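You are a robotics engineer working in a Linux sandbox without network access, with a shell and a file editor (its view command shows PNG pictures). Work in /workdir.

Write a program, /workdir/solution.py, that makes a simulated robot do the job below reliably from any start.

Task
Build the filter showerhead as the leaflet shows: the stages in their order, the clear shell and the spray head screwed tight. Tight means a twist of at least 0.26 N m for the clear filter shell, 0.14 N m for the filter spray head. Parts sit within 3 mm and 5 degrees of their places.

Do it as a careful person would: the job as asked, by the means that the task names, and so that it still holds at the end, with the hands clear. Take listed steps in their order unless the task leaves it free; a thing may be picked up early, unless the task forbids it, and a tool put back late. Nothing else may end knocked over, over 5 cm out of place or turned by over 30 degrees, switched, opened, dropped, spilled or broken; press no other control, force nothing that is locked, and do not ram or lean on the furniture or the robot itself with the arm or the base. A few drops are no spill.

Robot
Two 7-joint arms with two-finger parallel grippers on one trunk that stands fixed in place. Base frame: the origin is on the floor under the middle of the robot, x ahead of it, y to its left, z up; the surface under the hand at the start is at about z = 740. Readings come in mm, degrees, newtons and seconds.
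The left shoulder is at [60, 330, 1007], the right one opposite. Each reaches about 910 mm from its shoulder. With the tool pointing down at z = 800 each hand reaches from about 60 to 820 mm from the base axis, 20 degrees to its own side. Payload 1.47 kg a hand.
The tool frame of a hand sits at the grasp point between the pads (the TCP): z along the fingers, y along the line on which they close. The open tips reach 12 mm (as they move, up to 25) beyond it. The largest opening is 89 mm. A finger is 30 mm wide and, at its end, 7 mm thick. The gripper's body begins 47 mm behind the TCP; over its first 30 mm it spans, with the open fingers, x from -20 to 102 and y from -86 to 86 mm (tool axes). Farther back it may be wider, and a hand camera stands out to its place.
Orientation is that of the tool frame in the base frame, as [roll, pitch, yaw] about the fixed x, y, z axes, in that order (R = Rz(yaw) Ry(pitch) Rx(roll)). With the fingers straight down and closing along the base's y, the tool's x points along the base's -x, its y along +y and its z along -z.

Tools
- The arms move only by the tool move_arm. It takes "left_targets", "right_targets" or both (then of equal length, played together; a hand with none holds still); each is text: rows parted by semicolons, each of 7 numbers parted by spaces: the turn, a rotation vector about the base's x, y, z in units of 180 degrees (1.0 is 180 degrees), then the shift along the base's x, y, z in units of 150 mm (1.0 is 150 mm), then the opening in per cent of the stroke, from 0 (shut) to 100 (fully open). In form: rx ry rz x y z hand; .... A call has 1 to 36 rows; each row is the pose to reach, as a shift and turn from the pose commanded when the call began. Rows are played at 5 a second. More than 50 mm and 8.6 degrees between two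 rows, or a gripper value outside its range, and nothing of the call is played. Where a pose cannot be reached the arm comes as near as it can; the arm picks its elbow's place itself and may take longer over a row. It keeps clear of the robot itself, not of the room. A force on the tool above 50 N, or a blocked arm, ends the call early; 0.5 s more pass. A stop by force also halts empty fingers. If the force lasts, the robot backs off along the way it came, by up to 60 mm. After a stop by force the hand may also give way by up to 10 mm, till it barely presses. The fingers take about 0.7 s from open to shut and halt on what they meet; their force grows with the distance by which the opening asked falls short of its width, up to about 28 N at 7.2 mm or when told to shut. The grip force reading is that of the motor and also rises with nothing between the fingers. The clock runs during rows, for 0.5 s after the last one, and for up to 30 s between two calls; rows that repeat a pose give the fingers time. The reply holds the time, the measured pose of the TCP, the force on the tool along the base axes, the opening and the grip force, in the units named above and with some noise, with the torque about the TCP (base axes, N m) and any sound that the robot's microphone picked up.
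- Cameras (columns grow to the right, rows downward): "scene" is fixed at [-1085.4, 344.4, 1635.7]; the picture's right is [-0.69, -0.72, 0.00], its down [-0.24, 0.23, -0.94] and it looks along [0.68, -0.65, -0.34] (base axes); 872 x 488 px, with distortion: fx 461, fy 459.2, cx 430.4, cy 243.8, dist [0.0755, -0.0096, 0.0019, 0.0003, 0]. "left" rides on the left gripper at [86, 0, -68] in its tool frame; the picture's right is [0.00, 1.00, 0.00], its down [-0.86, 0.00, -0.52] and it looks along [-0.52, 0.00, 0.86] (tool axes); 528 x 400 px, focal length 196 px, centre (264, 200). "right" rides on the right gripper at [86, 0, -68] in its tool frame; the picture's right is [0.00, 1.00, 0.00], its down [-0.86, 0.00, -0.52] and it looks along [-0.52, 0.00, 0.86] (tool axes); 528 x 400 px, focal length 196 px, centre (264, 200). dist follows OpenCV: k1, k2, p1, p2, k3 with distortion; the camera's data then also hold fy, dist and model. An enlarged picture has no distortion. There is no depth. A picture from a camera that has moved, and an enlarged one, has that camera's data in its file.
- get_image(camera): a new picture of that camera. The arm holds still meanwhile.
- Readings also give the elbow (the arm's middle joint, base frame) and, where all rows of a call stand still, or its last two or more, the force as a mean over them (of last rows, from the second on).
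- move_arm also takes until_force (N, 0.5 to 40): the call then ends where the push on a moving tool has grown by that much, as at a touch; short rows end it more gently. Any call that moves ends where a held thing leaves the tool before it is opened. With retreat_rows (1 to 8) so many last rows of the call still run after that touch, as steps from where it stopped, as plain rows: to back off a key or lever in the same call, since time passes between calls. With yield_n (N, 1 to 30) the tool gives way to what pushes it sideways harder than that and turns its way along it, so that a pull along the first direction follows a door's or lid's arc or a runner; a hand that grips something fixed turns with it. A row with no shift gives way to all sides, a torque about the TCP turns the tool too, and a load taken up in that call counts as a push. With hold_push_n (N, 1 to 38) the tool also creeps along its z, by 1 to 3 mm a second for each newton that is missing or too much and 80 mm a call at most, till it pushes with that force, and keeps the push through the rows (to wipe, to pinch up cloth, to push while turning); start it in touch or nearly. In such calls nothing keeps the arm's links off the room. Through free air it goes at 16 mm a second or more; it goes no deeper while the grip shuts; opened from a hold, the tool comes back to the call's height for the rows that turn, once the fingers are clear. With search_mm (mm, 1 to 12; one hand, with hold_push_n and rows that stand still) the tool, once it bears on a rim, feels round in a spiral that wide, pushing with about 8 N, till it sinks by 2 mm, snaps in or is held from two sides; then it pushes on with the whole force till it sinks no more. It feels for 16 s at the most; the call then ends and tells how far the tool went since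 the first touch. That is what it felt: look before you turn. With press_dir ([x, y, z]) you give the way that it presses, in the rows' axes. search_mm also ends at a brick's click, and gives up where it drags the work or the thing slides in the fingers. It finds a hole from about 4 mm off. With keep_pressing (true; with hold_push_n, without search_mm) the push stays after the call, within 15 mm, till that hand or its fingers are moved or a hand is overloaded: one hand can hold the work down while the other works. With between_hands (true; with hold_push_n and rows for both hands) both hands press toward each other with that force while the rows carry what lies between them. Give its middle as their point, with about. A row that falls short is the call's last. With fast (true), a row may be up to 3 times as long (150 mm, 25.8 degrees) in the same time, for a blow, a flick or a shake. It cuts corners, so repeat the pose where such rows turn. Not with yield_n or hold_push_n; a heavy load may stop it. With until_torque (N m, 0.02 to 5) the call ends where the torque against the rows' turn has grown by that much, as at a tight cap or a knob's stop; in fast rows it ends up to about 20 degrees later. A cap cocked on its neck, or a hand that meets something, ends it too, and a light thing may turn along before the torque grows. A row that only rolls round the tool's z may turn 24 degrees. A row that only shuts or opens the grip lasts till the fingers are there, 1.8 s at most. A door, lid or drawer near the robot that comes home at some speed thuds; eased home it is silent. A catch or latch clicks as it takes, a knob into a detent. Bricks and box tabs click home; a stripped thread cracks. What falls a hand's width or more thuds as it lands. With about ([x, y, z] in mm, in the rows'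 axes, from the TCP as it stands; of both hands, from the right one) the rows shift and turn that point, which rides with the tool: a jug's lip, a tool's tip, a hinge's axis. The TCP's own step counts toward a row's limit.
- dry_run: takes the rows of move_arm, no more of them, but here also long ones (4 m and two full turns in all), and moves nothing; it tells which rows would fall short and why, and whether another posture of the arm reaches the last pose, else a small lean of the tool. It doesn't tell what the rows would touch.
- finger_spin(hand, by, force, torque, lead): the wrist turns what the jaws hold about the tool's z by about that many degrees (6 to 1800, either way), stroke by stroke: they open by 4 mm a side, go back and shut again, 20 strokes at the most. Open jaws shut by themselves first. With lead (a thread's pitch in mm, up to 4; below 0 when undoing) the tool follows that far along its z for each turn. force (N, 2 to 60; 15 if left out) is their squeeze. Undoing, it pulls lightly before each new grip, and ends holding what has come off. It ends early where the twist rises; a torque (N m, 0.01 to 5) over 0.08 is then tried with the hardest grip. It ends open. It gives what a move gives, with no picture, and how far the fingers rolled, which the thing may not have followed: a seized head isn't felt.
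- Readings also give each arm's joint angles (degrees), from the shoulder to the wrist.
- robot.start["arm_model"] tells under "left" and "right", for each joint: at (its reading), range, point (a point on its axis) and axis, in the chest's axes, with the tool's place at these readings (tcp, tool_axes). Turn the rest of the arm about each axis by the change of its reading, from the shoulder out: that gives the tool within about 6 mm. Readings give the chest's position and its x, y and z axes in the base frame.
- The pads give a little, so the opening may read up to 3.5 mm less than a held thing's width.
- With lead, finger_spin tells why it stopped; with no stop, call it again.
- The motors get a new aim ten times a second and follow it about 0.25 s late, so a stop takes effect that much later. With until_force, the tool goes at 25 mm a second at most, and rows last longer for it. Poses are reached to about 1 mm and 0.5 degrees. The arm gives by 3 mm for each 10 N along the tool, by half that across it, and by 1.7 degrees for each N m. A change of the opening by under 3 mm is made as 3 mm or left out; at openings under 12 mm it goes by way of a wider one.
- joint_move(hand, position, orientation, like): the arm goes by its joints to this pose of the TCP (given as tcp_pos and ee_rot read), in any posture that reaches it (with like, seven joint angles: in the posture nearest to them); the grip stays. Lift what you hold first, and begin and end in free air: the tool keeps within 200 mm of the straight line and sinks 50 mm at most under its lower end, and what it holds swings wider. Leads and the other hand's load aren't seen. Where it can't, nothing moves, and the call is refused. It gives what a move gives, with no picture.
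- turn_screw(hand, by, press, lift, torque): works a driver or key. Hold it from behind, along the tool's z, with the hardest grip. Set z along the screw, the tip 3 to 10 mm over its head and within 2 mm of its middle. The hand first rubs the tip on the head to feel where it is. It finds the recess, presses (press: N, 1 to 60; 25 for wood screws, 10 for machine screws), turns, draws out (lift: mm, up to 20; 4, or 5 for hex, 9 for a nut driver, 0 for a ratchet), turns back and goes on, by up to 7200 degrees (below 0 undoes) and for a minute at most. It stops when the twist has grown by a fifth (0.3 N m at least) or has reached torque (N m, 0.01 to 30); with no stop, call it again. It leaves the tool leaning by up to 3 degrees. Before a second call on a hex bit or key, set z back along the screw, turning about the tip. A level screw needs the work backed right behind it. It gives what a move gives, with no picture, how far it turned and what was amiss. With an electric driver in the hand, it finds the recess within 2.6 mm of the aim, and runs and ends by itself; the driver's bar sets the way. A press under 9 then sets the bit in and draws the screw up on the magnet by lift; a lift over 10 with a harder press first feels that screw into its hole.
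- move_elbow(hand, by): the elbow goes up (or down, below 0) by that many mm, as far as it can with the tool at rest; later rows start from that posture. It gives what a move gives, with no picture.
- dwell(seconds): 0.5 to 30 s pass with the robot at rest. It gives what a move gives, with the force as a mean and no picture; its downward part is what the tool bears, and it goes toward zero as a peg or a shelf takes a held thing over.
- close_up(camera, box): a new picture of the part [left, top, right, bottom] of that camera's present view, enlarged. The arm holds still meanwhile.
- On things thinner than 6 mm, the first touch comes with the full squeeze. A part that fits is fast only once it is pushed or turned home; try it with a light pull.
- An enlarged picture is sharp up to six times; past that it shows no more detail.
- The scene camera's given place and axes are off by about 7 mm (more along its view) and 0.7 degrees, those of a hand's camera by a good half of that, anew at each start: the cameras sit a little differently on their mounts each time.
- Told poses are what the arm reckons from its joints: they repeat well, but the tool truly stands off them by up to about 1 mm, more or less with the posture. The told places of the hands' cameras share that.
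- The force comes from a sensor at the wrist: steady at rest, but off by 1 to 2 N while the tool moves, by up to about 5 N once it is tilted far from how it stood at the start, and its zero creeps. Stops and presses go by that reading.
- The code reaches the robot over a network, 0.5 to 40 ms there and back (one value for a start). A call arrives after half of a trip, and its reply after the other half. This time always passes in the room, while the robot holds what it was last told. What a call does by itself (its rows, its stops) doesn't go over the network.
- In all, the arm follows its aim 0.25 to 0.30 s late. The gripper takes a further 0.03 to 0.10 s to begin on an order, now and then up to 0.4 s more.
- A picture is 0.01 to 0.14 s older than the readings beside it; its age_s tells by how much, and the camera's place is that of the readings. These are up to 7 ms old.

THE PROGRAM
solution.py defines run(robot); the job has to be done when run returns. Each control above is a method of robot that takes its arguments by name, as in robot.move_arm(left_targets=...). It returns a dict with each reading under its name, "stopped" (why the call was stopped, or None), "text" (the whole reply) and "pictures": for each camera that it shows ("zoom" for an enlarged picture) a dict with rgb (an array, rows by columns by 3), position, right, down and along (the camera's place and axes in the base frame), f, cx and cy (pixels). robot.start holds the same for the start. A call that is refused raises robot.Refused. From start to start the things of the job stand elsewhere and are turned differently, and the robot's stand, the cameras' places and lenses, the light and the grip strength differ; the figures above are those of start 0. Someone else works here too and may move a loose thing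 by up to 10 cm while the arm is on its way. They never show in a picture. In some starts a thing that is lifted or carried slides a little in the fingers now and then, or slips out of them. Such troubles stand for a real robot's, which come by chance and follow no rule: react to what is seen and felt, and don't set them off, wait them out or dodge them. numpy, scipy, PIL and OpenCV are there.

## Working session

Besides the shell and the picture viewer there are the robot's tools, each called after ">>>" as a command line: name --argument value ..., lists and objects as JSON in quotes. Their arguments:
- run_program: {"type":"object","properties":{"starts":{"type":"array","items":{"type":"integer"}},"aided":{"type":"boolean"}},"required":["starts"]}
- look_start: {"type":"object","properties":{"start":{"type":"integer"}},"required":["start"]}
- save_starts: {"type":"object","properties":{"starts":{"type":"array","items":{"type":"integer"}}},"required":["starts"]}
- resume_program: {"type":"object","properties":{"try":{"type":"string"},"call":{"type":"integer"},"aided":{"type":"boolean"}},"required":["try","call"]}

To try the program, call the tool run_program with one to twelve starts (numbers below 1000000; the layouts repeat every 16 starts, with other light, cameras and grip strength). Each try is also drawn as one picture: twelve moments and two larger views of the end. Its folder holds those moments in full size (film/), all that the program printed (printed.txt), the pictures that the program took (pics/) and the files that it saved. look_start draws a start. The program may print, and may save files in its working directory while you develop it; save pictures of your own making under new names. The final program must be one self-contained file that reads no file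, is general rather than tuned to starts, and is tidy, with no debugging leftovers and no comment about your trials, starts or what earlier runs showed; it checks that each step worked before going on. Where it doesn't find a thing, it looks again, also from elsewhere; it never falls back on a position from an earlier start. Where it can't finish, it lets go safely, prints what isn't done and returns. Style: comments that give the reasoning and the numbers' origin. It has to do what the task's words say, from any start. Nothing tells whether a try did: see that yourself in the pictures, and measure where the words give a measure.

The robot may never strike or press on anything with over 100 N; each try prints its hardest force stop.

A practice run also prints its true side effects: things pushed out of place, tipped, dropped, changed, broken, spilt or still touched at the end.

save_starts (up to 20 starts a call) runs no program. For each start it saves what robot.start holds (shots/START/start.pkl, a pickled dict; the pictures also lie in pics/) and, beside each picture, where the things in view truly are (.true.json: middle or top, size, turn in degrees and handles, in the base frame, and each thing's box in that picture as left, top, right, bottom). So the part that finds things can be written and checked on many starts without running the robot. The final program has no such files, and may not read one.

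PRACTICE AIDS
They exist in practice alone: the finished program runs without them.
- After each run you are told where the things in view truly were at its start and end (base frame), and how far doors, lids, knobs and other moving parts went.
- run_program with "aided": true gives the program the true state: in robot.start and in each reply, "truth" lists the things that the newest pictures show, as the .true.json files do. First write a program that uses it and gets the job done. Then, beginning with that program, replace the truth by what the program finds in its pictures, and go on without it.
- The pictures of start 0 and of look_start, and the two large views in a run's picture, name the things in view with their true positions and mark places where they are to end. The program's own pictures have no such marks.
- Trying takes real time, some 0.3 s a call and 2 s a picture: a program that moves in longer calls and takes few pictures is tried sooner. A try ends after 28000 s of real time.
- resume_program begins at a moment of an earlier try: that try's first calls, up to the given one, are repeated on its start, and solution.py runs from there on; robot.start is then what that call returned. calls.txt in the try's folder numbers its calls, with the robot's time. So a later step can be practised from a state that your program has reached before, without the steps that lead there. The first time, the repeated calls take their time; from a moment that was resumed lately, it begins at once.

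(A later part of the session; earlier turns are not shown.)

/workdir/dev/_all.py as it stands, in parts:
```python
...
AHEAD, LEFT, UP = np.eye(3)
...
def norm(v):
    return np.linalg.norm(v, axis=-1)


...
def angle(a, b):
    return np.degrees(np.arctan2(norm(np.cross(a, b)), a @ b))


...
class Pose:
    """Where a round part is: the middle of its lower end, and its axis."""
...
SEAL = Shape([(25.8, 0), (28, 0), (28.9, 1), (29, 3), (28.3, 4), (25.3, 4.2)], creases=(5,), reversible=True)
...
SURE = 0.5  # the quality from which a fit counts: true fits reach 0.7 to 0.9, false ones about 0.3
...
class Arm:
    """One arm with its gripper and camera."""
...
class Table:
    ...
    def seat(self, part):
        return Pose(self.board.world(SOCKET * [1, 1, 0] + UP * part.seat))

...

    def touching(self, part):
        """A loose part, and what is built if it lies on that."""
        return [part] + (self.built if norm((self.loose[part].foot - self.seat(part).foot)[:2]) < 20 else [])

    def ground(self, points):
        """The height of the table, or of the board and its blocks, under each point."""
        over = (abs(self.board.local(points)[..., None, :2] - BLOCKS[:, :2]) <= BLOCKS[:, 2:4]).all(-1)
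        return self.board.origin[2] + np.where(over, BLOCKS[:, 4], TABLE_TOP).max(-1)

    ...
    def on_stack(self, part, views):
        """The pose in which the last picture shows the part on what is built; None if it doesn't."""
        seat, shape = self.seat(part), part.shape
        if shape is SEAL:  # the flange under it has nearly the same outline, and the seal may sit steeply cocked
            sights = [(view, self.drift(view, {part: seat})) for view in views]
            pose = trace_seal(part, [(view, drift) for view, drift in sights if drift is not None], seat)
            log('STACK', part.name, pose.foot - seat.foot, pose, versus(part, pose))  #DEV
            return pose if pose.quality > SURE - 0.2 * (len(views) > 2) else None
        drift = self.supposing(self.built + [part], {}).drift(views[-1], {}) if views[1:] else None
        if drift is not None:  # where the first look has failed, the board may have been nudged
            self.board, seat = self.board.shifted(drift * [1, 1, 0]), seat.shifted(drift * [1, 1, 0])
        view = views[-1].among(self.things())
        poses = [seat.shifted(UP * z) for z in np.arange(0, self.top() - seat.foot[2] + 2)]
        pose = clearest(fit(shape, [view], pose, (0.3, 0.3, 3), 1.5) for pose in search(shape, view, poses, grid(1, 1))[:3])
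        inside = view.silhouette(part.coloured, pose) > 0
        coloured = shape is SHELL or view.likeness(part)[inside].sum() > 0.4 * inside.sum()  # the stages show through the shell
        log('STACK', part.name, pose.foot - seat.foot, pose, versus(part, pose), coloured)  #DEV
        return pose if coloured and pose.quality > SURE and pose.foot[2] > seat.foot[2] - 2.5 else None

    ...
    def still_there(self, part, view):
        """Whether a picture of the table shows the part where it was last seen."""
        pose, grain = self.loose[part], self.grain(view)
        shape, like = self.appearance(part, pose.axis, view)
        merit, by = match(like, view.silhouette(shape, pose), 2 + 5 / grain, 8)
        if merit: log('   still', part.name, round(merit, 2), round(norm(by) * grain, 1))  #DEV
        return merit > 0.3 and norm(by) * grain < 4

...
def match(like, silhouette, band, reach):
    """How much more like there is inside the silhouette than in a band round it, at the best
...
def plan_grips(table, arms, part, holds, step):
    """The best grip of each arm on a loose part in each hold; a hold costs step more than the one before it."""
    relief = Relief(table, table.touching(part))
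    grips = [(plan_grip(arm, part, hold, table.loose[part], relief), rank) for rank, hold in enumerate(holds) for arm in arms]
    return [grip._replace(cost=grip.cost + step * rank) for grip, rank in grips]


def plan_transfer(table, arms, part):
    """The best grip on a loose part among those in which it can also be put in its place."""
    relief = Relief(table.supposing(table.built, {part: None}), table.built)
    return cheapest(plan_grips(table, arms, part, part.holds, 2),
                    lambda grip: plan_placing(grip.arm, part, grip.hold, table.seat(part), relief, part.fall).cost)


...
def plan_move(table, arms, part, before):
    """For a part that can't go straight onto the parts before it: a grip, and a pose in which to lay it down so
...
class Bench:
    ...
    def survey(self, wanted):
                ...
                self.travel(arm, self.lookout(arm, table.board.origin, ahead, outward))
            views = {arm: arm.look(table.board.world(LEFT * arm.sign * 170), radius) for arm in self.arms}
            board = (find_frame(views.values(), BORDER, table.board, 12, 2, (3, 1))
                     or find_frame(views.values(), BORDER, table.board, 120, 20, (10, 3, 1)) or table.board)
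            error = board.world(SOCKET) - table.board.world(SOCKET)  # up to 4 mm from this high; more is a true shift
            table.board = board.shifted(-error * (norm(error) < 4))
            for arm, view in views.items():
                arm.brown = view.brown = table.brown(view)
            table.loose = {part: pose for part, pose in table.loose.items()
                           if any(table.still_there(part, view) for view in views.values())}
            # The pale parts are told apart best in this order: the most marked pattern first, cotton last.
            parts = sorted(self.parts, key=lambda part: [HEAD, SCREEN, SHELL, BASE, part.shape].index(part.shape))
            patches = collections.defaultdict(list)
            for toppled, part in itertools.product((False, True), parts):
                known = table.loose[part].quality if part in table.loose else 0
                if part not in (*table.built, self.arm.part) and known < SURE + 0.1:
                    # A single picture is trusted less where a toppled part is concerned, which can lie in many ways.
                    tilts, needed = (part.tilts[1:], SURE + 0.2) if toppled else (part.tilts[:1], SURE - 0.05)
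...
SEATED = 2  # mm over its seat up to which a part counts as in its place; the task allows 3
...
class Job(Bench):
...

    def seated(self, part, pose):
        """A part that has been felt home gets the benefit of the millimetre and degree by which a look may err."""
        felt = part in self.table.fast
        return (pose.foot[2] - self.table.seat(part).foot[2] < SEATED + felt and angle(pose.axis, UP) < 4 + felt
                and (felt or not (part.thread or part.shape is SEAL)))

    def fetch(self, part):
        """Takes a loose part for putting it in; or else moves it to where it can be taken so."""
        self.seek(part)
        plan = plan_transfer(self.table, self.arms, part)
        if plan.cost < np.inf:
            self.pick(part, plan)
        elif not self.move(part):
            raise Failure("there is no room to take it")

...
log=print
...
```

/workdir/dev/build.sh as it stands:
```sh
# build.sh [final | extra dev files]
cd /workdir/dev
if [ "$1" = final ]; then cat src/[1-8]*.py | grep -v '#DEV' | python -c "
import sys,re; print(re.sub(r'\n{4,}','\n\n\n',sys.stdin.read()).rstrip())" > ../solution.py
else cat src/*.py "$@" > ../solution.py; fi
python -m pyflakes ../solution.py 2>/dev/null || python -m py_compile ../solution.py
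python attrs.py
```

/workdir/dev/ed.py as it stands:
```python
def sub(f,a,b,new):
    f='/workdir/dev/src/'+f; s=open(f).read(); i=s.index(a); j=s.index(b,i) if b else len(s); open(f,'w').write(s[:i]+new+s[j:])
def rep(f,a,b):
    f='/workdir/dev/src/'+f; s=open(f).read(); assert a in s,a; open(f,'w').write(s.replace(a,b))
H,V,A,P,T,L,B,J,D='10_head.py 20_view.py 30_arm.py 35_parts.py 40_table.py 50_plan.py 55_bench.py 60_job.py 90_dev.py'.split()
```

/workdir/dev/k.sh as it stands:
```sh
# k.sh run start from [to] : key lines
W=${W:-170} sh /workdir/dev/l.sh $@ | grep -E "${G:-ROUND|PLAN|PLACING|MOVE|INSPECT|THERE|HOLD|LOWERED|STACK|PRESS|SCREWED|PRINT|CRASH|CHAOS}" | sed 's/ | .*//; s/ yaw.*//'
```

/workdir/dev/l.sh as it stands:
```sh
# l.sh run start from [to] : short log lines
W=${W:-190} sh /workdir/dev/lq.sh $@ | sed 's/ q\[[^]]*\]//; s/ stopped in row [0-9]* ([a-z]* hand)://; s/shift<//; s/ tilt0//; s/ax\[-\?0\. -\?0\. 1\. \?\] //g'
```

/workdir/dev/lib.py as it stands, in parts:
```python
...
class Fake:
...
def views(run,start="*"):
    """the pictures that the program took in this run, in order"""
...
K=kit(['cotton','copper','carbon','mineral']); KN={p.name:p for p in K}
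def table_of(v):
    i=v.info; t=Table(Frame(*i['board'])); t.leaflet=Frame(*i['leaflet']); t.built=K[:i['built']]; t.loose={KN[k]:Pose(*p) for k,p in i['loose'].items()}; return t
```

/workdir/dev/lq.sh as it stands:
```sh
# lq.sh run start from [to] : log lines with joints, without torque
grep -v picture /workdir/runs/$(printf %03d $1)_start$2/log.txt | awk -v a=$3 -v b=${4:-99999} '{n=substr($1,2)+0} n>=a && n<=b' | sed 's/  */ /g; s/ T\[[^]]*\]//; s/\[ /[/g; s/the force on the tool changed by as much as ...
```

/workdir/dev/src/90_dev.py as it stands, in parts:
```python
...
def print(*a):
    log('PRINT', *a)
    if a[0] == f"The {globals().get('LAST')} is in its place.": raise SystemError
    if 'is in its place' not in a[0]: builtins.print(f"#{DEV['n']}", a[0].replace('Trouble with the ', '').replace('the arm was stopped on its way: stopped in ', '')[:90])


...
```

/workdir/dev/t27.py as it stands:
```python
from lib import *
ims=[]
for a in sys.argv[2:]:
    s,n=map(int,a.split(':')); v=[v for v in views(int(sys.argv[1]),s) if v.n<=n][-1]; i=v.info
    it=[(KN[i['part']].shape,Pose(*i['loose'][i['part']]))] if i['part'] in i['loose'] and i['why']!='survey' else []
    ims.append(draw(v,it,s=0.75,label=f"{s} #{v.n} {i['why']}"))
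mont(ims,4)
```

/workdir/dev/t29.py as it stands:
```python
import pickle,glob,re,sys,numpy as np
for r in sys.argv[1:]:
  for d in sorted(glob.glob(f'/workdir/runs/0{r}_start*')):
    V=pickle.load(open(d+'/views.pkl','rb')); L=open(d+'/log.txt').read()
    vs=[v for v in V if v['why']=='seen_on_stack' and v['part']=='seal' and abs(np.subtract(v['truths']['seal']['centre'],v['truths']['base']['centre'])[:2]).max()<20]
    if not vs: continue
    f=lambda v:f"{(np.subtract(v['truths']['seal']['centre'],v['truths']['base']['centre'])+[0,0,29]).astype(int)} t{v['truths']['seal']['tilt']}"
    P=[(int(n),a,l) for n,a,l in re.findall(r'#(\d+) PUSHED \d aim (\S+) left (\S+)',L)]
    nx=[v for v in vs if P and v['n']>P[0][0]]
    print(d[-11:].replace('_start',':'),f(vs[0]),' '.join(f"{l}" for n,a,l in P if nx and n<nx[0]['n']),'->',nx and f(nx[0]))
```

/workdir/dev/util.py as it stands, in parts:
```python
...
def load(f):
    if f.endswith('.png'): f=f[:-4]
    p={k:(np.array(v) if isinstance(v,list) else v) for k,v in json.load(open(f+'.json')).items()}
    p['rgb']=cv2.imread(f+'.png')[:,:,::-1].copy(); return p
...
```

```bash
cd /workdir; sh dev/k.sh 68 106 1 | head -30; echo;  sh dev/k.sh 69 99 1 | head -30; echo; sh dev/k.sh 70 102 1 | head -30
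```

```text
#86 STACK base [0.48 1.03 11.52] [519.3 61.2 759.2] ax[0.01 0. 1. ] q0.49 ERR[-0.9 -7.6 2.2] true tilt 10
#89 STACK base [-0.64 2.91 3.99] [518. 57. 751.7] ax[0.01 -0.02 1. ] q0.61 ERR[-2.1 -13.4 -5.4] true tilt 10
#96 ROUND base [518.5 59.6 758.5] ax[0.04 0.16 0.99] q0.77 ERR[0.1 0.6 0.6] true tilt 10
#105 PLAN base left 28 hold [0. 0. 90.] ax[0. 0. -1.] q0.00 winding 76 gap 30
#107 INSPECT base [518.5 59.6 758.5] ax[0.04 0.16 0.99] q0.77 -> [518.6 59.9 758.9] ax[0.04 0.16 0.99] q0.87 ERR[0.1 0.5 1.1] true tilt 10
#112 THERE [-0.13 0.2 -0.22] [518.5 60.1 758.7] ax[0.04 0.15 0.99] q0.84 ERR[0. 0.5 0.9] true tilt 10
#114 PLACING base 11 winding 75 fall 0.0
#118 HOLD base [518.1 60.4 783.5] q0.84 -> [518. 60.6 783.3] ax[-0.01 -0. 1. ] q0.86 ERR[-0.9 -0.5 0.3] true tilt 1
#122 LOWERED base short 1.0 ERR[-0.3 0.2 0.6] true tilt 1
#126 STACK base [0.06 0.21 0.17] [518.6 60.4 747.8] q0.79 ERR[-0.4 0.2 -0.2] true tilt 0
#126 PRINT The base is in its place.

#185 STACK seal [-2.81 5.27 -0. ] [510.3 19.2 777.7] ax[-0.01 -0.01 1. ] q-0.05 ERR[-1.7 12.2 -10.2] true tilt 25
#188 STACK seal [-2. 1.26 5.54] [511.1 15.2 783.2] ax[0.19 -0.51 0.84] q0.05 ERR[-0.5 7.1 -5. ] true tilt 25
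#190 STACK seal [-2.03 0.44 12.3 ] [511.1 14.4 790. ] ax[-0.1 -0.53 0.84] q0.45 ERR[-1.1 6.3 1.7] true tilt 25
#190 PRESS left [255, 75]
#261 STACK seal [2.68 -0.69 48.31] [513.8 13.7 826. ] ax[0.86 0.24 0.44] q0.15 ERR[-9.4 3.2 40.9] true tilt 44
#264 STACK seal [2.84 -0.51 19.95] [513.9 13.9 797.6] ax[0.79 -0.19 0.58] q0.40 ERR[-9.4 2.5 12.8] true tilt 44
#266 STACK seal [3.04 -0.68 19.95] [514.1 13.7 797.6] ax[0.79 -0.19 0.58] q0.40 ERR[-9.2 2.3 12.8] true tilt 44
#266 PRESS left [0, 180]
#329 STACK seal [-0.26 0.48 60.46] [513.9 14.2 838.1] ax[0.91 0.15 0.39] q0.15 ERR[-5.2 5.5 50.9] true tilt 32
#332 STACK seal [0.17 0.36 12.95] [514.3 14.1 790.6] ax[0.56 -0.35 0.75] q0.30 ERR[-5.5 4.3 4.2] true tilt 32
#336 STACK seal [0.09 0.21 13.17] [514.2 13.9 790.8] ax[0.56 -0.37 0.75] q0.55 ERR[-5.6 4.1 4.4] true tilt 32
#336 PRESS left [0, 180]
#443 STACK seal [0.92 -0.04 5.58] [515.1 13.9 783.2] ax[0.5 -0.59 0.63] q0.15 ERR[-1.8 9.6 -2.4] true tilt 43
#446 STACK seal [0.38 0.03 19.71] [514.6 13.9 797.4] ax[0.23 -0.77 0.6 ] q0.35 ERR[-2.9 9.3 11.6] true tilt 43
#448 STACK seal [0.23 0.02 20.03] [514.4 13.9 797.7] ax[0.23 -0.78 0.59] q0.45 ERR[-3.1 9.3 11.9] true tilt 43
#448 PRESS left [285, 105]
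#526 STACK seal [-0.11 -0.53 0. ] [514.3 13.4 777.7] q-0.10 ERR[-4.7 9.4 -6.2] true tilt 44
#529 STACK seal [-0.03 0.01 0.01] [514.4 13.9 777.7] ax[0.22 0.3 0.93] q-0.05 ERR[-4.1 10.6 -6.4] true tilt 44
#531 STACK seal [0.29 -0.03 4.57] [514.7 13.9 782.2] ax[0.6 -0.44 0.67] q0.20 ERR[-3. 9. -2.4] true tilt 44
#537 ROUND seal [514.2 16.4 773.6] ax[0.07 -0.6 0.8 ] q0.49 ERR[-4.6 11.1 -10.7] true tilt 44
#545 STACK base [0.33 -0.91 1.37] [514.8 13. 749. ] q0.71 ERR[0.6 -1.3 1. ] true tilt 0
#545 PRINT The base is in its place.
#549 PRINT Trouble with the seal: there is no room to take it.
#553 PRINT Trouble with the seal: there is no room to take it.
#557 PRINT Trouble with the seal: there is no room to take it.
#561 PRINT Trouble with the seal: there is no room to take it.
#565 PRINT Trouble with the seal: there is no room to take it.
#569 PRINT Trouble with the seal: there is no room to take it.
#573 PRINT Trouble with the seal: there is no room to take it.
#577 PRINT Trouble with the seal: there is no room to take it.

#543 STACK restrictor [-0.74 -1. 2.22] [469.1 -40.9 887.3] ax[-0.01 -0. 1. ] q0.44 ERR[0.1 2.1 -0.7] true tilt 47
#546 STACK restrictor [-0.88 -1.03 -4.57] [469.1 -40.9 880.5] q0.75 ERR[0.2 2.1 -7.5] true tilt 47
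#548 STACK restrictor [1. 1.04 4.22] [471.3 -38.8 889.3] ax[0. 0.01 1. ] q0.35 ERR[2.3 4.2 1.3] true tilt 47
#555 ROUND restrictor [470.5 -36.7 890.4] ax[-0.1 -0.7 0.7] q0.70 ERR[0.6 -0. -0.3] true tilt 47
#571 PRINT Trouble with the restrictor: the restrictor isn't in sight.
#573 STACK restrictor [-0.78 1. 4.29] [469.5 -38.9 889.4] ax[-0.02 0. 1. ] q0.59 ERR[0.4 4.1 1.4] true tilt 47
#580 ROUND restrictor [470.4 -36.4 890.6] ax[-0.09 -0.73 0.68] q0.68 ERR[0.6 0.1 -0.3] true tilt 47
#596 PRINT Trouble with the restrictor: the restrictor isn't in sight.
#598 STACK restrictor [-0.84 -0. 3.18] [469.5 -39.9 888.3] ax[-0.02 0. 1. ] q0.57 ERR[0.3 3.1 0.3] true tilt 47
#605 ROUND restrictor [470.2 -36.2 890.1] ax[-0.06 -0.72 0.69] q0.68 ERR[0.6 0.3 -0.7] true tilt 47
#621 PRINT Trouble with the restrictor: the restrictor isn't in sight.
#623 STACK restrictor [-0.64 0.99 4.18] [469.7 -38.9 889.3] ax[-0.01 -0. 1. ] q0.58 ERR[0.5 4.1 1.3] true tilt 47
#630 ROUND restrictor [470.3 -36.4 890.5] ax[-0.07 -0.73 0.68] q0.71 ERR[0.7 0.1 -0.4] true tilt 47
#646 PRINT Trouble with the restrictor: the restrictor isn't in sight.
#648 STACK restrictor [-0.73 -0. 3.48] [469.6 -39.9 888.6] ax[-0.01 -0. 1. ] q0.60 ERR[0.5 3.1 0.6] true tilt 47
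#655 ROUND restrictor [470.5 -36.3 890.6] ax[-0.07 -0.73 0.68] q0.61 ERR[0.8 0.2 -0.3] true tilt 47
#671 PRINT Trouble with the restrictor: the restrictor isn't in sight.
#673 STACK restrictor [-0.89 -1. 2.3 ] [469.4 -40.9 887.4] ax[-0.01 0. 1. ] q0.61 ERR[0.3 2.1 -0.6] true tilt 47
#680 ROUND restrictor [470.2 -36.2 890.4] ax[-0.07 -0.73 0.68] q0.65 ERR[0.6 0.2 -0.4] true tilt 47
#696 PRINT Trouble with the restrictor: the restrictor isn't in sight.
#698 STACK restrictor [-0.65 0.99 4.54] [469.6 -38.9 889.6] ax[-0.01 -0. 1. ] q0.57 ERR[0.5 4.1 1.6] true tilt 47
#705 ROUND restrictor [470.4 -36.1 890.1] ax[-0.07 -0.72 0.69] q0.67 ERR[0.7 0.4 -0.7] true tilt 47
#721 PRINT Trouble with the restrictor: the restrictor isn't in sight.
#723 STACK restrictor [-0.81 0.99 4.23] [469.5 -38.9 889.3] ax[-0.02 0. 1. ] q0.62 ERR[0.3 4.1 1.3] true tilt 47
#730 ROUND restrictor [470.2 -36.1 890.7] ax[-0.08 -0.73 0.68] q0.68 ERR[0.5 0.4 -0.2] true tilt 47
#746 PRINT Trouble with the restrictor: the restrictor isn't in sight.
#748 STACK restrictor [-0.77 -0. 3.94] [469.5 -39.9 889. ] ax[-0.01 0. 1. ] q0.63 ERR[0.4 3.1 1. ] true tilt 47
#755 ROUND restrictor [470.1 -36.1 890.6] ax[-0.07 -0.72 0.69] q0.65 ERR[0.5 0.4 -0.2] true tilt 47
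#771 PRINT Trouble with the restrictor: the restrictor isn't in sight.
#773 STACK restrictor [-0.64 0.99 4.43] [469.7 -38.9 889.5] ax[-0.01 -0. 1. ] q0.59 ERR[0.5 4.1 1.5] true tilt 47
```

```bash
cd /workdir; sh dev/l.sh 70 102 554 562 | cut -c1-170;  sh dev/l.sh 69 99 190 230 | cut -c1-150 | grep -v settle; cd dev; python t27.py 69 99:185 99:188 99:190 99:264 && cp a.png b.png; python t27.py 70 102:543 102:546 102:548 102:555; python -c "
import cv2,numpy as np; cv2.imwrite('a.png',np.vstack([cv2.imread('b.png'),cv2.imread('a.png')]))"
```

```text
#554 follow<travel<vantage<look_round r t964 p[544.2 -12. 1111.7] w160 F[0.8 -0.1 0.3] op29.6 g0.1
#555 free [470.5 -36.7 890.4] ax[-0.1 -0.7 0.7] q0.70 [470.5 -36.7 890.4] ax[-0.1 -0.7 0.7] q0.70 [470.6 -36.3 890.6] ax[-0.1 -0.76 0.64] q0.65 [468.8 -49.8 902.3] ax[0.1
#555 ROUND restrictor [470.5 -36.7 890.4] ax[-0.1 -0.7 0.7] q0.70 ERR[0.6 -0. -0.3] true tilt 47 yaw 22.0
#555 like 1.0 speckle 0.073
#556 follow<travel<survey<seek r t971 p[445.3 -335.1 1087.7] w90 tilt28 F[0.6 0.2 0.5] op29.6 g0.1
#557 follow<travel<survey<seek l t973 p[445.8 255.4 1087.8] w90 tilt28 F[-0.9 0.6 0.1] op60.9 g0.1
#559 frame [445.3 -38.88 747.08] -0.0 72 0.97
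#559 still spray head 0.99 0.0
#560 follow<travel<survey<seek r t977 p[344. -274.1 1086.2] w90 tilt28 F[1. -0.1 0.3] op29.6 g0.0
#561 follow<travel<survey<seek l t978 p[345.3 194.9 1086.8] w90 tilt28 F[-0.7 0.5 0.5] op60.9 g0.0
#190 LOCATE [-2.81 5.27 0.5 ] [510.6 19.3 748.2] ax[-0.01 -0. 1. ] q0.44 ERR[-0.8 7.2 -0.8] true tilt 4 yaw 30.0
#190 LOCATE [-1.19 -2.74 -0.35] [512.8 11. 747.3] ax[-0.02 0. 1. ] q0.47 ERR[0.6 -0.7 -1.7] true tilt 4 yaw 30.0
#190 LOCATE [-2.09 -1.21 -0.31] [511. 13.8 747.4] ax[0. -0.02 1. ] q0.69 ERR[0. 0.3 -1.7] true tilt 4 yaw 30.0
#190 STACK seal [-2.03 0.44 12.3 ] [511.1 14.4 790. ] ax[-0.1 -0.53 0.84] q0.45 ERR[-1.1 6.3 1.7] true tilt 25 yaw -47.0
#190 PRESS left [255, 75]
#191 follow<travel<press<advance l t323 p[499.9 -27.1 919.7] w75 F[-0.1 -0.3 -0.2] op45.9 g0.0
#192 follow<travel<press<advance l t325 p[500.2 -25.6 823.8] w75 F[0. -0.4 0.5] op45.9 g0.0
#194 lower<press<advance l t328 p[500.2 -26.3 810.6] w75 F[-0.1 -0.6 0.3] op45.9 g0.1
#195 press<advance<build l t330 p[502.5 -17.3 810.3] w75 F[-0.7 0. 0.4] op45.9 g0.0
#196 press<advance<build l t331 p[501.7 -20.7 810.3] w75 F[-0.7 0. 0. ] op45.9 g0.1
#197 press<advance<build l t332 p[501.6 -20.6 823.8] w75 F[-0.3 -0.2 0.1] op45.9 g0.1
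#200 follow<press<advance<build l t339 p[534.6 30.8 823.7] w214 F[0.2 0.1 0.3] op45.9 g0.0
#201 follow<press<advance<build l t341 p[517.3 40.8 823.7] w255 F[-0.1 -0.1 0.2] op45.9 g0.0
#207 lower<press<advance l t350 p[519.9 41.6 815.8] w255 tilt1 F[2.4 0.6 3.1] op46.5 g1.4
#208 lower<press<advance l t351 p[518.8 41.5 816.9] w255 tilt1 F[2.6 0.1 2.5] op46.5 g1.3
#208 PUSHED 0 aim 7.8 left 10.8 [0.2 0.5 -11.9] 46.5
#209 grip<press<advance l t352 p[517.9 41.4 816. ] w255 F[0.1 0.2 0. ] op54.3 g0.0
#210 press<advance<build l t353 p[518.9 41.7 823.4] w255 F[-0.3 0. 0.3] op54.3 g0.0
#211 follow<press<advance<build l t357 p[522.9 -12.3 823.9] w116 F[-0.1 -0.1 0. ] op46.5 g0.1
#212 follow<press<advance<build l t359 p[503.3 -12.5 823. ] w75 F[-0.3 -0.2 -0.1] op46.5 g0.0
#214 lower<press<advance l t363 p[503.8 -12.8 811. ] w75 F[0.3 -0.3 0.2] op46.5 g0.2
#215 grip<press<advance l t364 p[504.3 -13.2 811.5] w75 F[1.8 -1.4 1. ] op43.7 g1.4
#215 PUSHED 1 aim 6.3 left 6.5 [0.4 -0.6 -6.5] 43.7
#216 grip<press<advance l t365 p[503.3 -12.6 810.9] w75 F[0.1 0.1 0.1] op53.5 g0.1
#217 press<advance<build l t366 p[504.6 -12.7 823.4] w75 F[0.1 -0.4 0. ] op53.5 g0.0
#218 follow<press<advance<build l t371 p[533.2 31. 823.3] w214 F[-0.4 -0.2 0.2] op45.6 g0.1
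#219 follow<press<advance<build l t373 p[517.4 41.1 823.7] w255 F[0.2 -0.3 0.3] op45.6 g0.0
#221 lower<press<advance l t376 p[519.9 40.8 812.7] w255 F[0.1 0.3 5.2] op45.9 g0.5
#222 lower<press<advance l t377 p[518.9 40.8 813.2] w255 F[1.5 0.1 1.5] op45.9 g1.0
#223 grip<press<advance l t378 p[519.1 40.8 814.3] w255 F[2.6 -0.1 0.9] op43.7 g1.4
#224 lower<press<advance l t380 p[518.8 42.1 804.6] w255 F[2.7 0.7 1.4] op43.7 g1.2
#224 PUSHED 0 aim 0.5 left -0.4 [0.8 0.3 0.4] 43.7
#225 grip<press<advance l t381 p[518. 40.8 804.4] w255 F[-0.2 0.1 0.3] op54.9 g0.2
#226 press<advance<build l t382 p[518.4 41.7 823.7] w255 F[-0.3 -0.1 0.1] op54.9 g0.1
#227 follow<press<advance<build l t387 p[523.4 -11.2 823.5] w116 F[0. 0.1 0.2] op45.6 g0.1
#228 follow<press<advance<build l t389 p[504. -12.9 823.6] w75 F[0.1 0. -0.4] op45.6 g0.0
#230 lower<press<advance l t392 p[504.9 -13.5 813.8] w75 tilt1 F[0.5 -0.5 4.6] op45.9 g1.1
```

View /workdir/dev/a.png

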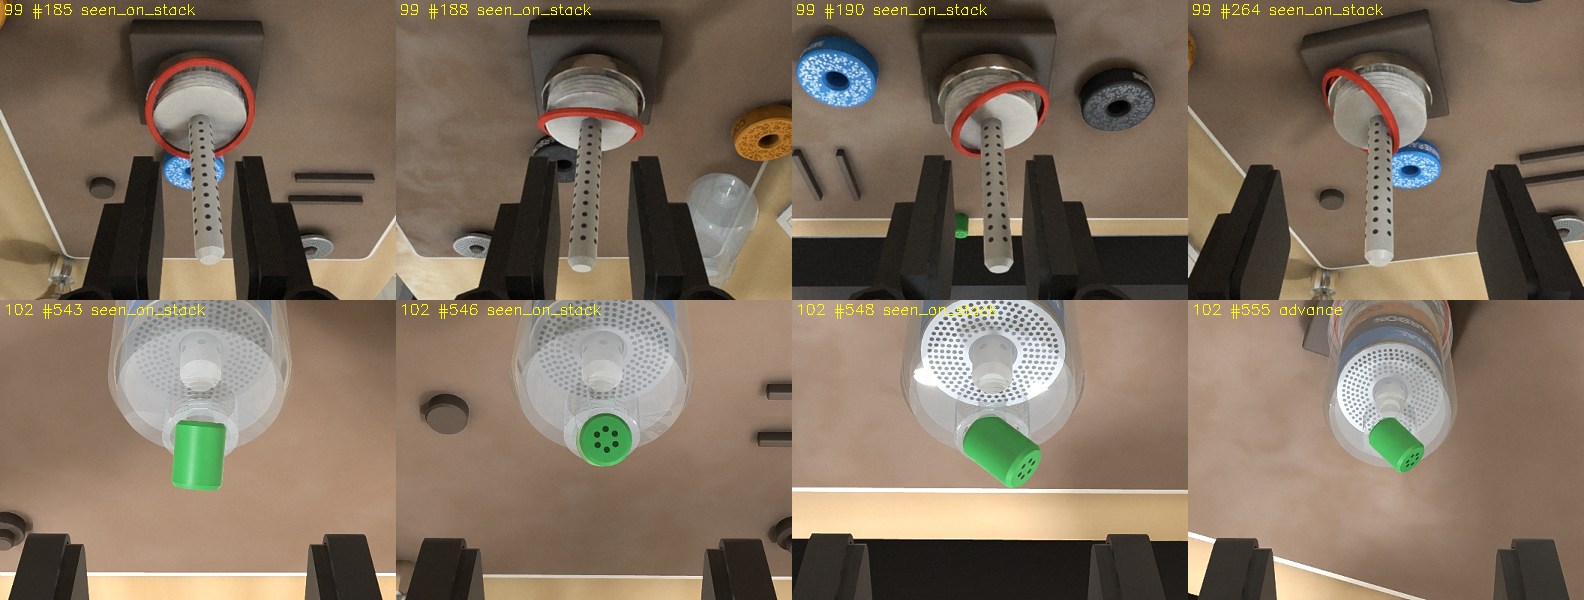

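```bash
cd /workdir; python - <<'E'
import re,glob,collections,numpy as np
D=collections.defaultdict(list)
for f in glob.glob('runs/06[36]_*/log.txt')+glob.glob('runs/054_*/log.txt'):
    for l in open(f):
        m=re.match(r'#\d+ STACK ([a-z ]+) \[(.*?)\].* q(-?[\d.]+) ERR\[(.*?)\] true tilt (\d+)',l)
        if m and '(of' not in l:
            e=np.array(m[4].split(),float); d=np.array(m[2].split(),float)
            if np.linalg.norm(e)<5 and int(m[5])<4 and (m[1]!='seal' or float(m[3])>.5): D[m[1]].append((float(m[3]),d[2],e[2]))
for k,v in D.items():
    v=np.array(v); print(k,len(v),'q',np.sort(v[:,0])[:6],np.median(v[:,0]),'h',np.sort(v[:,1])[[0,1,-3,-2,-1]],'err',np.sort(v[:,2])[[0,-1]])
E
cd dev; python t29.py 66 | tail -15; grep -h -B1 "left the tool" ../runs/0{49,54,63,66}_*/log.txt | grep -v PRINT | grep "left the tool" | cut -c1-110
```

```text
base 32 q [0.71 0.73 0.74 0.74 0.76 0.76] 0.81 h [-0.23 -0.08  1.4   1.57  1.6 ] err [-0.8  1.6]
seal 77 q [0.92 0.92 0.93 0.93 0.93 0.93] 0.99 h [-5.  -4.5 12.5 13.  14. ] err [-4.7  1.2]
lower screen 32 q [0.69 0.72 0.75 0.76 0.78 0.78] 0.825 h [-0.28  0.07  1.47  1.52  1.57] err [-0.9  1.8]
cotton stage 32 q [0.77 0.78 0.8  0.8  0.81 0.81] 0.85 h [-0.72 -0.6   1.    1.43  1.81] err [-1.1  1. ]
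copper stage 30 q [0.83 0.84 0.85 0.85 0.86 0.86] 0.89 h [-0.89 -0.79  0.37  0.39  0.43] err [-1.5  0.4]
carbon stage 29 q [0.8  0.83 0.84 0.84 0.85 0.85] 0.87 h [-1.06 -0.99  0.37  0.47  0.58] err [-1.8  0.7]
mineral stage 29 q [0.84 0.85 0.87 0.88 0.88 0.88] 0.9 h [-0.88 -0.83  0.61  0.61  1.24] err [-1.7  0.5]
upper screen 28 q [0.79 0.8  0.81 0.81 0.84 0.84] 0.875 h [-0.1   0.    1.54  1.67  1.76] err [-1.   1.5]
shell 56 q [0.62 0.64 0.66 0.67 0.69 0.7 ] 0.825 h [-0.97 -0.66  9.71  9.82  9.93] err [-1.1  1. ]
restrictor 25 q [0.93 0.94 0.95 0.95 0.96 0.96] 0.96 h [-0.79 -0.47  1.66  1.81  1.86] err [-1.7  1.6]
spray head 26 q [0.59 0.64 0.71 0.71 0.73 0.73] 0.77 h [-0.68 -0.27  0.8   0.83  7.61] err [-0.7  1.5]
66:100 [ 0 -1 10] t4 9.3 10.0 8.5 9.4 8.5 8.8 7.0 3.7 -0.5 -0.3 -> [0 0 0] t0
66:101 [ 0  0 12] t2 9.0 6.0 2.7 1.3 1.2 -> [1 0 0] t0
66:102 [ 0  0 12] t1 9.3 9.2 7.4 3.3 1.3 -0.7 -> [ 1 -1  0] t0
66:103 [ 0  0 12] t1 11.5 10.9 10.6 6.1 9.2 8.8 5.4 3.0 1.0 -0.6 -> [0 0 1] t2
66:105 [0 0 8] t15 10.6 6.1 1.2 -0.4 0.3 -> [-1  0  7] t14
66:107 [ 0  1 12] t2 10.8 9.7 9.4 6.5 2.7 0.7 -0.4 -> [1 1 0] t0
66:109 [ 0  0 12] t1 10.6 7.8 8.6 6.1 2.2 0.4 -0.7 -> [1 1 0] t0
066:96 [ 1  0 10] t5 11.8 10.4 10.9 10.1 10.0 6.8 8.7 5.4 2.1 1.1 1.0 -> [0 0 0] t0
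066:97 [ 1  0 12] t2 11.1 11.3 9.9 9.7 7.4 8.7 6.3 3.4 -0.2 -0.7 -> [1 0 0] t0
066:98 [ 0 -1 10] t4 10.3 9.0 9.3 7.7 8.6 7.3 8.0 4.4 1.2 -0.0 -0.4 -> [0 0 0] t0
066:99 [ 1 -5  9] t25  -> []
#140       shift<lower<press r t235.4/413 p[ 567.1 -171.3  805.9] w240 tilt2 F[-0.7 -0.5  3.2] T[-0.06  0.15  
#184       shift<lower<press r t320.6/540 p[611.5 -35.2 806.1] w90 tilt0 F[-0.2  0.2  1.3] T[-0.09  0.06 -0.01
#185       shift<lower<press l t350.7/573 p[447.  -34.2 806. ] w195 tilt0 F[ 1.1 -0.6  3.4] T[-0.03 -0.02  0.0
#132       shift<lower<press r t217.6/356 p[527.9  32.2 807.4] w255 tilt0 F[1.5 0.4 1.1] T[-0.09  0.11  0.02] 
#146       shift<lower<press r t241.6/406 p[512.2  87.8 805.9] w75 tilt0 F[0.1 0.8 3. ] T[-0.1   0.05  0.01] o
#157       shift<lower<press r t261.7/446 p[526.9  33.3 805.9] w255 tilt0 F[-0.6  0.2  3.3] T[-0.07 -0.02  0.0
#228       shift<pick l t388.6/639 p[624.1 266.2 794.2] w90 tilt0 F[ 0.  -0.2 -0.1] T[0.03 0.   0.01] op11.2 g
#184       shift<lower<press r t302.5/515 p[630.4 -87.7 805.4] w225 tilt0 F[ 1.  -0.2  2.5] T[ 0.03  0.03 -0.0
#130       shift<lower<press r t258.3/724 p[544.2 -61.5 806.9] w60 tilt0 F[0.  0.9 0.9] T[-0.04  0.09 -0.01] o
#141       shift<lower<press r t277.7/764 p[ 574.3 -113.4  806.3] w240 tilt1 F[0.7 0.5 1.5] T[-0.05 -0.01 -0.0
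#154       shift<lower<press r t304.0/806 p[532.2 -82.6 804.6] w15 tilt0 F[0.  0.2 0.2] T[-0.05  0.01 -0.01] o
#164       shift<lower<press r t321.3/843 p[586.9 -96.3 805.6] w195 tilt0 F[0.6 0.  3.1] T[ 0.02  0.07 -0.01] 
#166       shift<lower<press r t303.6/846 p[442.7  10.7 805.5] w0 tilt2 F[-2.  -2.8  5.5] T[ 0.   -0.09 -0.08]
#176       shift<lower<press r t322.0/886 p[498.3   9.6 805.5] w180 tilt0 F[ 0.2 -0.1  3.7] T[-0.03 -0.01 -0.0
#188       shift<lower<press r t378.3/978 p[ 544.4 -171.2  805.3] w284 tilt1 F[-2.3  0.1  4.9] T[0.07 0.1  0.0
#199       shift<lower<press r t398.8/1024 p[ 558.1 -116.9  805.8] w105 tilt0 F[ 0.4 -0.1  0.8] T[-0.02  0.05 
#157       shift<lower<press r t303.1/836 p[541.3   6.9 806.2] w195 tilt0 F[-0.2  1.   2.5] T[ 0.   -0.03 -0.0
#146       shift<lower<press r t290.5/789 p[597.7 -87.5 810.3] w300 tilt0 F[0.1 0.3 2.9] T[-0.08 -0.1  -0.01] 
#329       follow<travel<vantage<locate_stack r t628.7/1416 p[ 645.3 -207.9  843.5] w150 tilt15 F[-0.1  0.3 -0
#355       follow<travel<vantage<locate_stack r t691.8/1530 p[ 652.3 -207.1  849.7] w137 tilt15 F[ 0.   0.7 -0
#382       follow<travel<vantage<locate_stack r t757.6/1650 p[ 642.1 -195.4  827.8] w148 tilt13 F[-1.1  0.8  2
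#495       follow<travel<vantage<locate_stack r t989.6/2214 p[ 508.2 -141.6  877.3] w90 tilt0 F[ 0.   0.6 -0.2
#153       shift<lower<press r t321.4/859 p[ 476.2 -117.5  807.6] w255 tilt0 F[ 1.9 -0.5  1.2] T[ 0.13 -0.03 -
#151       shift<lower<press l t317.7/872 p[575.5 -13.1 814.4] w255 tilt0 F[0.5 0.  2.4] T[-0.01  0.01  0.  ] 
#201       shift<lower<press l t404.8/1042 p[596.2 -40.4 806.2] w180 tilt0 F[ 1.4 -0.9  2.9] T[-0.02  0.09  0.
#352       shift<lower<press l t824.4/1870 p[539.7 -40.3 805.9] w-0 tilt0 F[ 1.7 -0.6  0.9] T[-0.02  0.09  0.0
#362       shift<lower<press l t841.5/1909 p[596.5 -40.3 806.1] w180 tilt0 F[ 1.3 -0.6  2.4] T[0.06 0.18 0.01]
#392       shift<lower<press l t932.8/2081 p[576.4 -67.5 806. ] w105 tilt0 F[ 2.1 -0.3  1. ] T[ 0.08  0.   -0.
#543       follow<travel<vantage<locate_stack r t1265.7/2621 p[474.  -51.9 869.9] w46 tilt8 F[ 1.4 -1.5  0.4] 
#103       shift<lower<press r t246.8/713 p[426.  -66.6 816.6] w255 tilt0 F[-0.2 -0.4  1.3] T[0.03 0.   0.  ] 
#125       shift<lower<press r t289.4/792 p[426.4 -68.5 807.3] w255 tilt1 F[-0.2 -1.4  3.8] T[0.01 0.13 0.03] 
#154       shift<lower<press r t343.4/890 p[426.7 -68.4 808.4] w255 tilt1 F[-1.7 -2.   5.1] T[-0.01  0.21  0.0
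#179       shift<lower<press r t392.4/989 p[426.4 -68.2 801.7] w254 tilt1 F[ 0.  -0.4  1.1] T[ 0.04 -0.05  0. 
#143       shift<lower<press l t298.9/844 p[560.   26.1 805.7] w105 tilt1 F[-0.5 -0.1  2. ] T[ 0.05  0.06 -0.0
#153       shift<lower<press l t316.8/880 p[544.   81.6 806.6] w285 tilt0 F[ 0.1 -0.2  1. ] T[ 0.03 -0.07 -0.0
#165       shift<lower<press r t326.9/910 p[443.4 -31.  818.7] w15 tilt0 F[ 0.6 -0.3  1.3] T[-0.02  0.04  0.  
#183       shift<lower<press r t358.9/967 p[442.1 -30.5 806.5] w15 tilt0 F[0.1 0.1 0.8] T[0.04 0.01 0.  ] op45
#194       shift<lower<press r t378.5/1010 p[499.7 -46.1 806. ] w195 tilt0 F[0.3 1.2 1.7] T[-0.1   0.   -0.02]
#206       shift<lower<press r t399.5/1054 p[441.8 -29.5 804.7] w16 tilt3 F[-1.5 -0.5  4.2] T[-0.18  0.01 -0.0
#230       shift<lower<press r t449.3/1153 p[462.6 -65.9 805.4] w284 tilt2 F[-2.  -2.5  4.8] T[-0.02  0.09  0.
#150       shift<lower<press r t309.2/879 p[394.6  74.1 810.4] w30 tilt0 F[-0.7  0.9  0.8] T[-0.13 -0.06  0.03
#169       shift<lower<press r t343.6/949 p[391.9  76.1 803.1] w30 tilt0 F[-2.6  1.5  0.7] T[-0.02 -0.05 -0.02
#180       shift<lower<press r t344.4/818 p[533.4 -81.4 814.9] w15 tilt0 F[0.3 0.  1.2] T[ 0.14 -0.13  0.  ] o
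#211       shift<lower<press r t400.7/936 p[589.1 -97.  806.8] w195 tilt0 F[-0.2 -1.5  1.4] T[ 0.12 -0.03  0.0
#170       shift<lower<press r t343.3/790 p[455.2  35.2 807.9] w60 tilt0 F[0.6 0.  2.1] T[ 0.03 -0.02 -0.02] o
#183       shift<lower<press r t370.7/840 p[485.2 -15.8 806.1] w240 tilt0 F[-0.6 -0.6  1.7] T[0.06 0.03 0.01] 
#193       shift<lower<press r t392.9/874 p[454.1  35.1 806.2] w60 tilt0 F[0.7 0.1 2.6] T[0.03 0.05 0.  ] op42
#454       shift<pick<fetch l t881.7/1923 p[327.6 -72.6 803.1] w90 tilt0 F[0.8 0.3 0.1] T[-0.02  0.1   0.  ] o
#198       shift<lower<press r t381.0/927 p[489.9 -59.8 806.1] w225 tilt0 F[1.7 0.2 2.5] T[ 0.05 -0.03 -0.02] 
#511       follow<travel<vantage<locate_stack l t936.3/2008 p[569.4 209.7 915.7] w90 tilt0 F[-0.3  0.3  0.2] T
#82       shift<travel<let_go<move r t185.7/594 p[ 676.5 -263.3  874.2] w90 tilt1 F[ 0.2 -0.4 -0.1] T[ 0.06  0
#108       follow<settle<insert r t232.3/694 p[610.3 -68.3 856.6] w79 tilt0 F[-0.4 -0.5  0.1] T[ 0.06 -0.07  0
#211       shift<lower<press r t387.7/656 p[597.1 -87.9 802.3] w300 tilt1 F[-0.2 -0.6 -0.1] T[-0.06 -0.02 -0.0
#221       shift<lower<press r t411.1/696 p[610.8 -34.2 805.7] w90 tilt0 F[0.6 1.1 2.6] T[-0.01 -0.01  0.01] o
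#164       follow<travel<vantage<locate_stack r t271.4/506 p[402.9 -47.6 917.4] w90 tilt48 F[0.3 0.  0.5] T[-0
#394       follow<travel<vantage<locate_stack l t673.3/1160 p[469.4 -21.1 936.2] w90 tilt0 F[-1.1  0.4  0.5] T
#227       shift<grip<press l t387.8/689 p[543.   82.1 810.3] w285 tilt0 F[0.4 0.7 0.3] T[0.01 0.01 0.02] op43
#209       shift<lower<press r t366.5/676 p[419.3  32.  805.6] w270 tilt0 F[1.6 1.3 1.9] T[ 0.   -0.03  0.01] 
#186       shift<lower<press r t321.3/554 p[533.2 -81.8 815.7] w15 tilt0 F[0.4 1.1 1.5] T[-0.03  0.02 -0.01] o
#202       shift<lower<press r t351.1/593 p[533.7 -81.4 814.6] w15 tilt0 F[-0.5  0.7  1.8] T[ 0.01 -0.01  0.01
#222       shift<lower<press r t386.8/649 p[533.7 -81.2 813.4] w15 tilt0 F[0.  0.6 2. ] T[-0.03  0.03 -0.02] o
#241       shift<lower<press r t420.5/698 p[533.4 -81.6 811.6] w15 tilt0 F[0.5 0.6 1.4] T[-0.02 -0.02 -0.02] o
#244       shift<lower<press r t425.3/715 p[533.3 -81.6 807.1] w15 tilt0 F[0.5 0.5 1.5] T[ 0.02  0.02 -0.01] o
#263       shift<lower<press r t463.9/787 p[532.3 -80.8 802.5] w15 tilt0 F[-1.9  0.7  0.8] T[0.01 0.05 0.  ] o
#225       shift<lower<press r t369.5/635 p[488.7 -10.3 815.1] w225 tilt0 F[ 0.  -0.1  2.4] T[ 0.06 -0.01  0.0
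#232       shift<grip<press r t385.1/660 p[449.4  29.  815.3] w45 tilt0 F[-0.1 -0.4  1. ] T[-0.03  0.    0.  ]
#241       shift<lower<press r t403.6/690 p[488.6  -9.8 814.4] w225 tilt0 F[-0.1 -0.1  0.9] T[0.05 0.   0.01] 
#252       shift<lower<press r t424.5/723 p[448.6  30.9 811.8] w45 tilt0 F[-0.2  0.4  0.8] T[-0.01 -0.03  0.01
#262       shift<lower<press r t445.2/749 p[489.1  -9.5 813.2] w225 tilt0 F[0.4 1.3 1.7] T[ 0.05 -0.05  0.  ] 
#265       shift<lower<press r t449.5/764 p[489.2  -9.8 808.8] w225 tilt0 F[ 0.1 -1.5  2.3] T[ 0.   -0.03  0. 
#171       shift<lower<press r t288.7/508 p[ 526.3 -131.5  814.5] w30 tilt0 F[-0.1 -0.1  2.1] T[ 0.09 -0.08  0
#187       shift<lower<press r t317.9/552 p[ 526.1 -131.3  814.4] w30 tilt1 F[-0.3 -0.1  3. ] T[ 0.14 -0.09  0
#204       shift<lower<press r t347.6/596 p[ 526.3 -130.2  813.6] w30 tilt0 F[0.8 0.2 2.6] T[ 0.12 -0.12  0.  
#207       shift<lower<press r t352.1/611 p[ 525.9 -129.3  814.8] w30 tilt0 F[-0.2 -0.5 -0.2] T[ 0.09 -0.04  0
#225       shift<grip<press r t383.4/659 p[ 526.2 -130.8  812.1] w30 tilt0 F[ 0.6 -0.5  1.3] T[ 0.13 -0.05  0.
#150       follow<travel<vantage<locate_stack r t244.8/462 p[436.9  25.4 905.4] w87 tilt48 F[ 0.1  0.7 -0.5] T
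```

```bash
cd /workdir; G='seal|PUSHED' sh dev/k.sh 66 105 100 300 | grep -v still | head -40;  python - <<'E'
import pickle
V=pickle.load(open(f'runs/066_start105/views.pkl','rb'))
last=None
for v in V:
    t=v['truths'].get('seal')
    if t and (last is None or t['centre']!=last):
        print(v['n'],v['why'],t['n'],t['centre'],t['tilt']); last=t['centre']
print('last seen', t['n'], V[-1]['n'])
E
```

```text
#161 PLAN seal left 123 hold [-13.8 26.8 21.8] ax[0.74 0. -0.67] q0.00 winding 90 gap 22
#163 INSPECT seal [435. 175. 754.8] q0.92 -> [435.6 175.2 755. ] q0.85 ERR[-0.4 0.2 0.1] true tilt 0
#171 PLACING seal 68 winding 105 fall 18.8
#175 HOLD seal [549.5 54.4 816.4] ax[-0. 0.01 1. ] q0.85 -> [548.3 54.4 817.8] ax[0.01 -0. 1. ] q0.82 ERR[-1.7 -0.6 -0.1] true tilt 4
#176 CHAOS seal over
#178 PRINT Trouble with the seal: chaos.
#182 STACK seal [1.07 1.18 8.45] [550. 55.3 786.4] ax[0.11 -0.28 0.95] q0.45 ERR[-0.7 0.7 0.4] true tilt 15
#185 STACK seal [1.29 0.43 7.96] [550.2 54.5 785.9] ax[0.14 -0.25 0.96] q1.00 ERR[-0.5 -0. -0.1] true tilt 15
#191 PUSHED 0 aim 3.5 left 10.6 [-0.4 -0.1 -11.1] 46.1
#199 PUSHED 1 aim 6.1 left 6.1 [0.2 0.2 -6.1] 43.3
#208 PUSHED 0 aim 0.1 left 1.2 [0.1 0.9 -1.2] 43.5
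#219 PUSHED 1 aim -14 left -0.4 [2.9 0.2 0.4] 42.8
#229 PUSHED 0 aim -14 left 0.3 [1.3 2. -0.3] 43.3
#233 STACK seal [-0.06 -1.65 9.26] [550.2 52.9 787.2] ax[-0.29 0.09 0.95] q0.45 ERR[-0.4 -0.9 2.2] true tilt 14
#236 STACK seal [-0.19 -0.71 6.94] [550. 53.8 784.9] ax[-0.29 -0.01 0.96] q1.00 ERR[-0.6 -0.2 -0.1] true tilt 14
#245 PUSHED 0 aim 2.4 left 6.1 [1. 0.2 -6.1] 44.0
#254 PUSHED 1 aim 1.6 left 4.6 [-0.5 -0.6 -5. ] 43.5
#263 PUSHED 0 aim -1.4 left 2.4 [0.6 0.5 -2.9] 43.5
#273 PUSHED 1 aim -14 left 1.9 [-0.7 -0.4 -1.9] 42.8
#283 PUSHED 0 aim -14 left -0.7 [3.2 0.8 -0.5] 43.3
#287 STACK seal [-0.84 -0.17 1.78] [549.2 53.6 779.7] ax[0.09 0.02 0.99] q0.45 ERR[-1.6 -0.3 1.8] true tilt 0
#290 STACK seal [-0.14 -0.09 -0.04] [549.9 53.7 777.9] ax[0.02 0. 1. ] q1.00 ERR[-1.1 -0.3 0. ] true tilt 0
#290 PRINT The seal is in its place.
3 find_board 3 [436.0, 175.0, 757.0] 0
173 locate_stack 173 [569.0, 95.0, 893.0] 3
175 check_hold 175 [550.0, 55.0, 820.0] 4
182 seen_on_stack 182 [551.0, 54.0, 788.0] 15
233 seen_on_stack 233 [550.0, 54.0, 787.0] 14
287 seen_on_stack 287 [551.0, 54.0, 780.0] 0
552 seen_on_stack 552 [552.0, 54.0, 780.0] 0
591 seen_on_stack 591 [551.0, 54.0, 780.0] 0
749 seen_on_stack 749 [552.0, 54.0, 780.0] 0
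last seen 749 749
```

```bash
cd /workdir/dev; cat > /tmp/e.py <<'E'
from ed import *
rep(T,'SURE - 0.2 * (len(views) > 2)','SURE')
rep(B,'''            table.loose = {part: pose for part, pose in table.loose.items()
                           if any(table.still_there(part, view) for view in views.values())}''','''            table.loose = {part: pose for part, pose in table.loose.items()
                           if table.under(part) or any(table.still_there(part, view) for view in views.values())}''')
sub(T,'    def touching(','    def ground(','''    def under(self, part):
        """What is built, if a loose part lies on that; else nothing."""
        return self.built if norm((self.loose[part].foot - self.seat(part).foot)[:2]) < 20 else []

''')
rep(L,'table.touching(part)','[part] + table.under(part)')
rep(J,'table.touching(part)','[part] + table.under(part)')
sub(J,'    def seated(','    def fetch(','''    def seated(self, part, pose):
        """A part that has been felt home gets the benefit of the millimetre and degree by which a look may err.
        One that merely drops into place needn't have been felt, if it shows clearly."""
        felt = part in self.table.fast
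        return (pose.foot[2] - self.table.seat(part).foot[2] < SEATED + felt and angle(pose.axis, UP) < 4 + felt
                and (felt or pose.quality > SURE + 0.15 and not part.thread and part.shape is not SEAL))

''')
E
PYTHONPATH=. python /tmp/e.py; sh build.sh; cat t23.py | head -20; cat > t41.py <<'E'
from lib import *
v=[v for v in views(70,102) if v.n<=555][-1]; t=table_of(v); R=KN['restrictor']
t.loose[R]=Pose([470.5,-36.7,890.4],[-.1,-.7,.7])
arms=[Arm(Fake(6),s) for s in ('left','right')]
p=plan_transfer(t,arms,R); print(p.cost,p.hold,p.arm and p.arm.side)
print([round(g.cost,0) for g in plan_grips(t,arms,R,R.holds,2)])
print(plan_move(t,arms,R,K[:9]))
E
python t41.py
```

```text
unknown attrs: []
unused: [] []
from lib import *
import time,_all
_all.log=lambda *a:0
W=pickle.load(open('frames.pkl','rb'))
def start_table(n):
    T=truth(n); V=cdata(n)
    tb=Table(W[n][0]); tb.leaflet=W[n][1]
    for p,k in zip(K,'base seal screen0 cotton copper carbon mineral screen1 shell restrictor head'.split()):
        t=T[k]; c=np.array(t['centre'],float); P=Pose(c-UP*p.shape.height/2)
        v=min(V[4:-1],key=lambda v:norm(c-v.info['truth']['centre']))
        if k=='shell':
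            P=max([q for h in V[2:4] for q in tb.spot(p,h,p.tilts[:1]) if norm(q.at(55)-c)<20],key=lambda q:q.quality); P=tb.examine(p,v,P)
        elif t['tilt']>2: P=tb.examine(p,v,P)
        tb.loose[p]=P
    return {p.name:(q.foot,q.axis) for p,q in tb.loose.items()}
if not os.path.exists('starts.pkl'): pickle.dump({n:start_table(n) for n in range(16)},open('starts.pkl','wb'))
S=pickle.load(open('starts.pkl','rb'))
def setup(n):
    r=Fake(n); arms=Arm(r,'left'),Arm(r,'right'); tb=Table(W[n][0]); tb.leaflet=W[n][1]; tb.loose={KN[k]:Pose(*q) for k,q in S[n].items()}
    if n==8: tb.built=K[:1]; del tb.loose[K[0]]
57.44029022888734 [ 0.  0. 35.] ax[ 0.  0. -1.] q0.00 right
[np.float64(75.0), np.float64(47.0), np.float64(40.0), np.float64(42.0), np.float64(47.0), np.float64(39.0), np.float64(32.0), np.float64(34.0), np.float64(39.0), np.float64(31.0), np.float64(24.0), np.float64(26.0), np.float64(31.0), np.float64(23.0), np.float64(59.0), np.float64(72.0), np.float64(65.0), np.float64(78.0), np.float64(68.0), np.float64(61.0), np.float64(74.0), np.float64(67.0)]
(Plan(cost=np.float64(51.59029022888735), arm=<_all.Arm object at 0x7f1d2e228a50>, hold=[ 0.  0. 35.] ax[ 0.  0. -1.] q0.00, hand=<_all.Frame object at 0x7f1d2e0846b0>, gap=31.4), [ 533.  -234.9  747.1] ax[0. 0. 1.] q0.00)
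```

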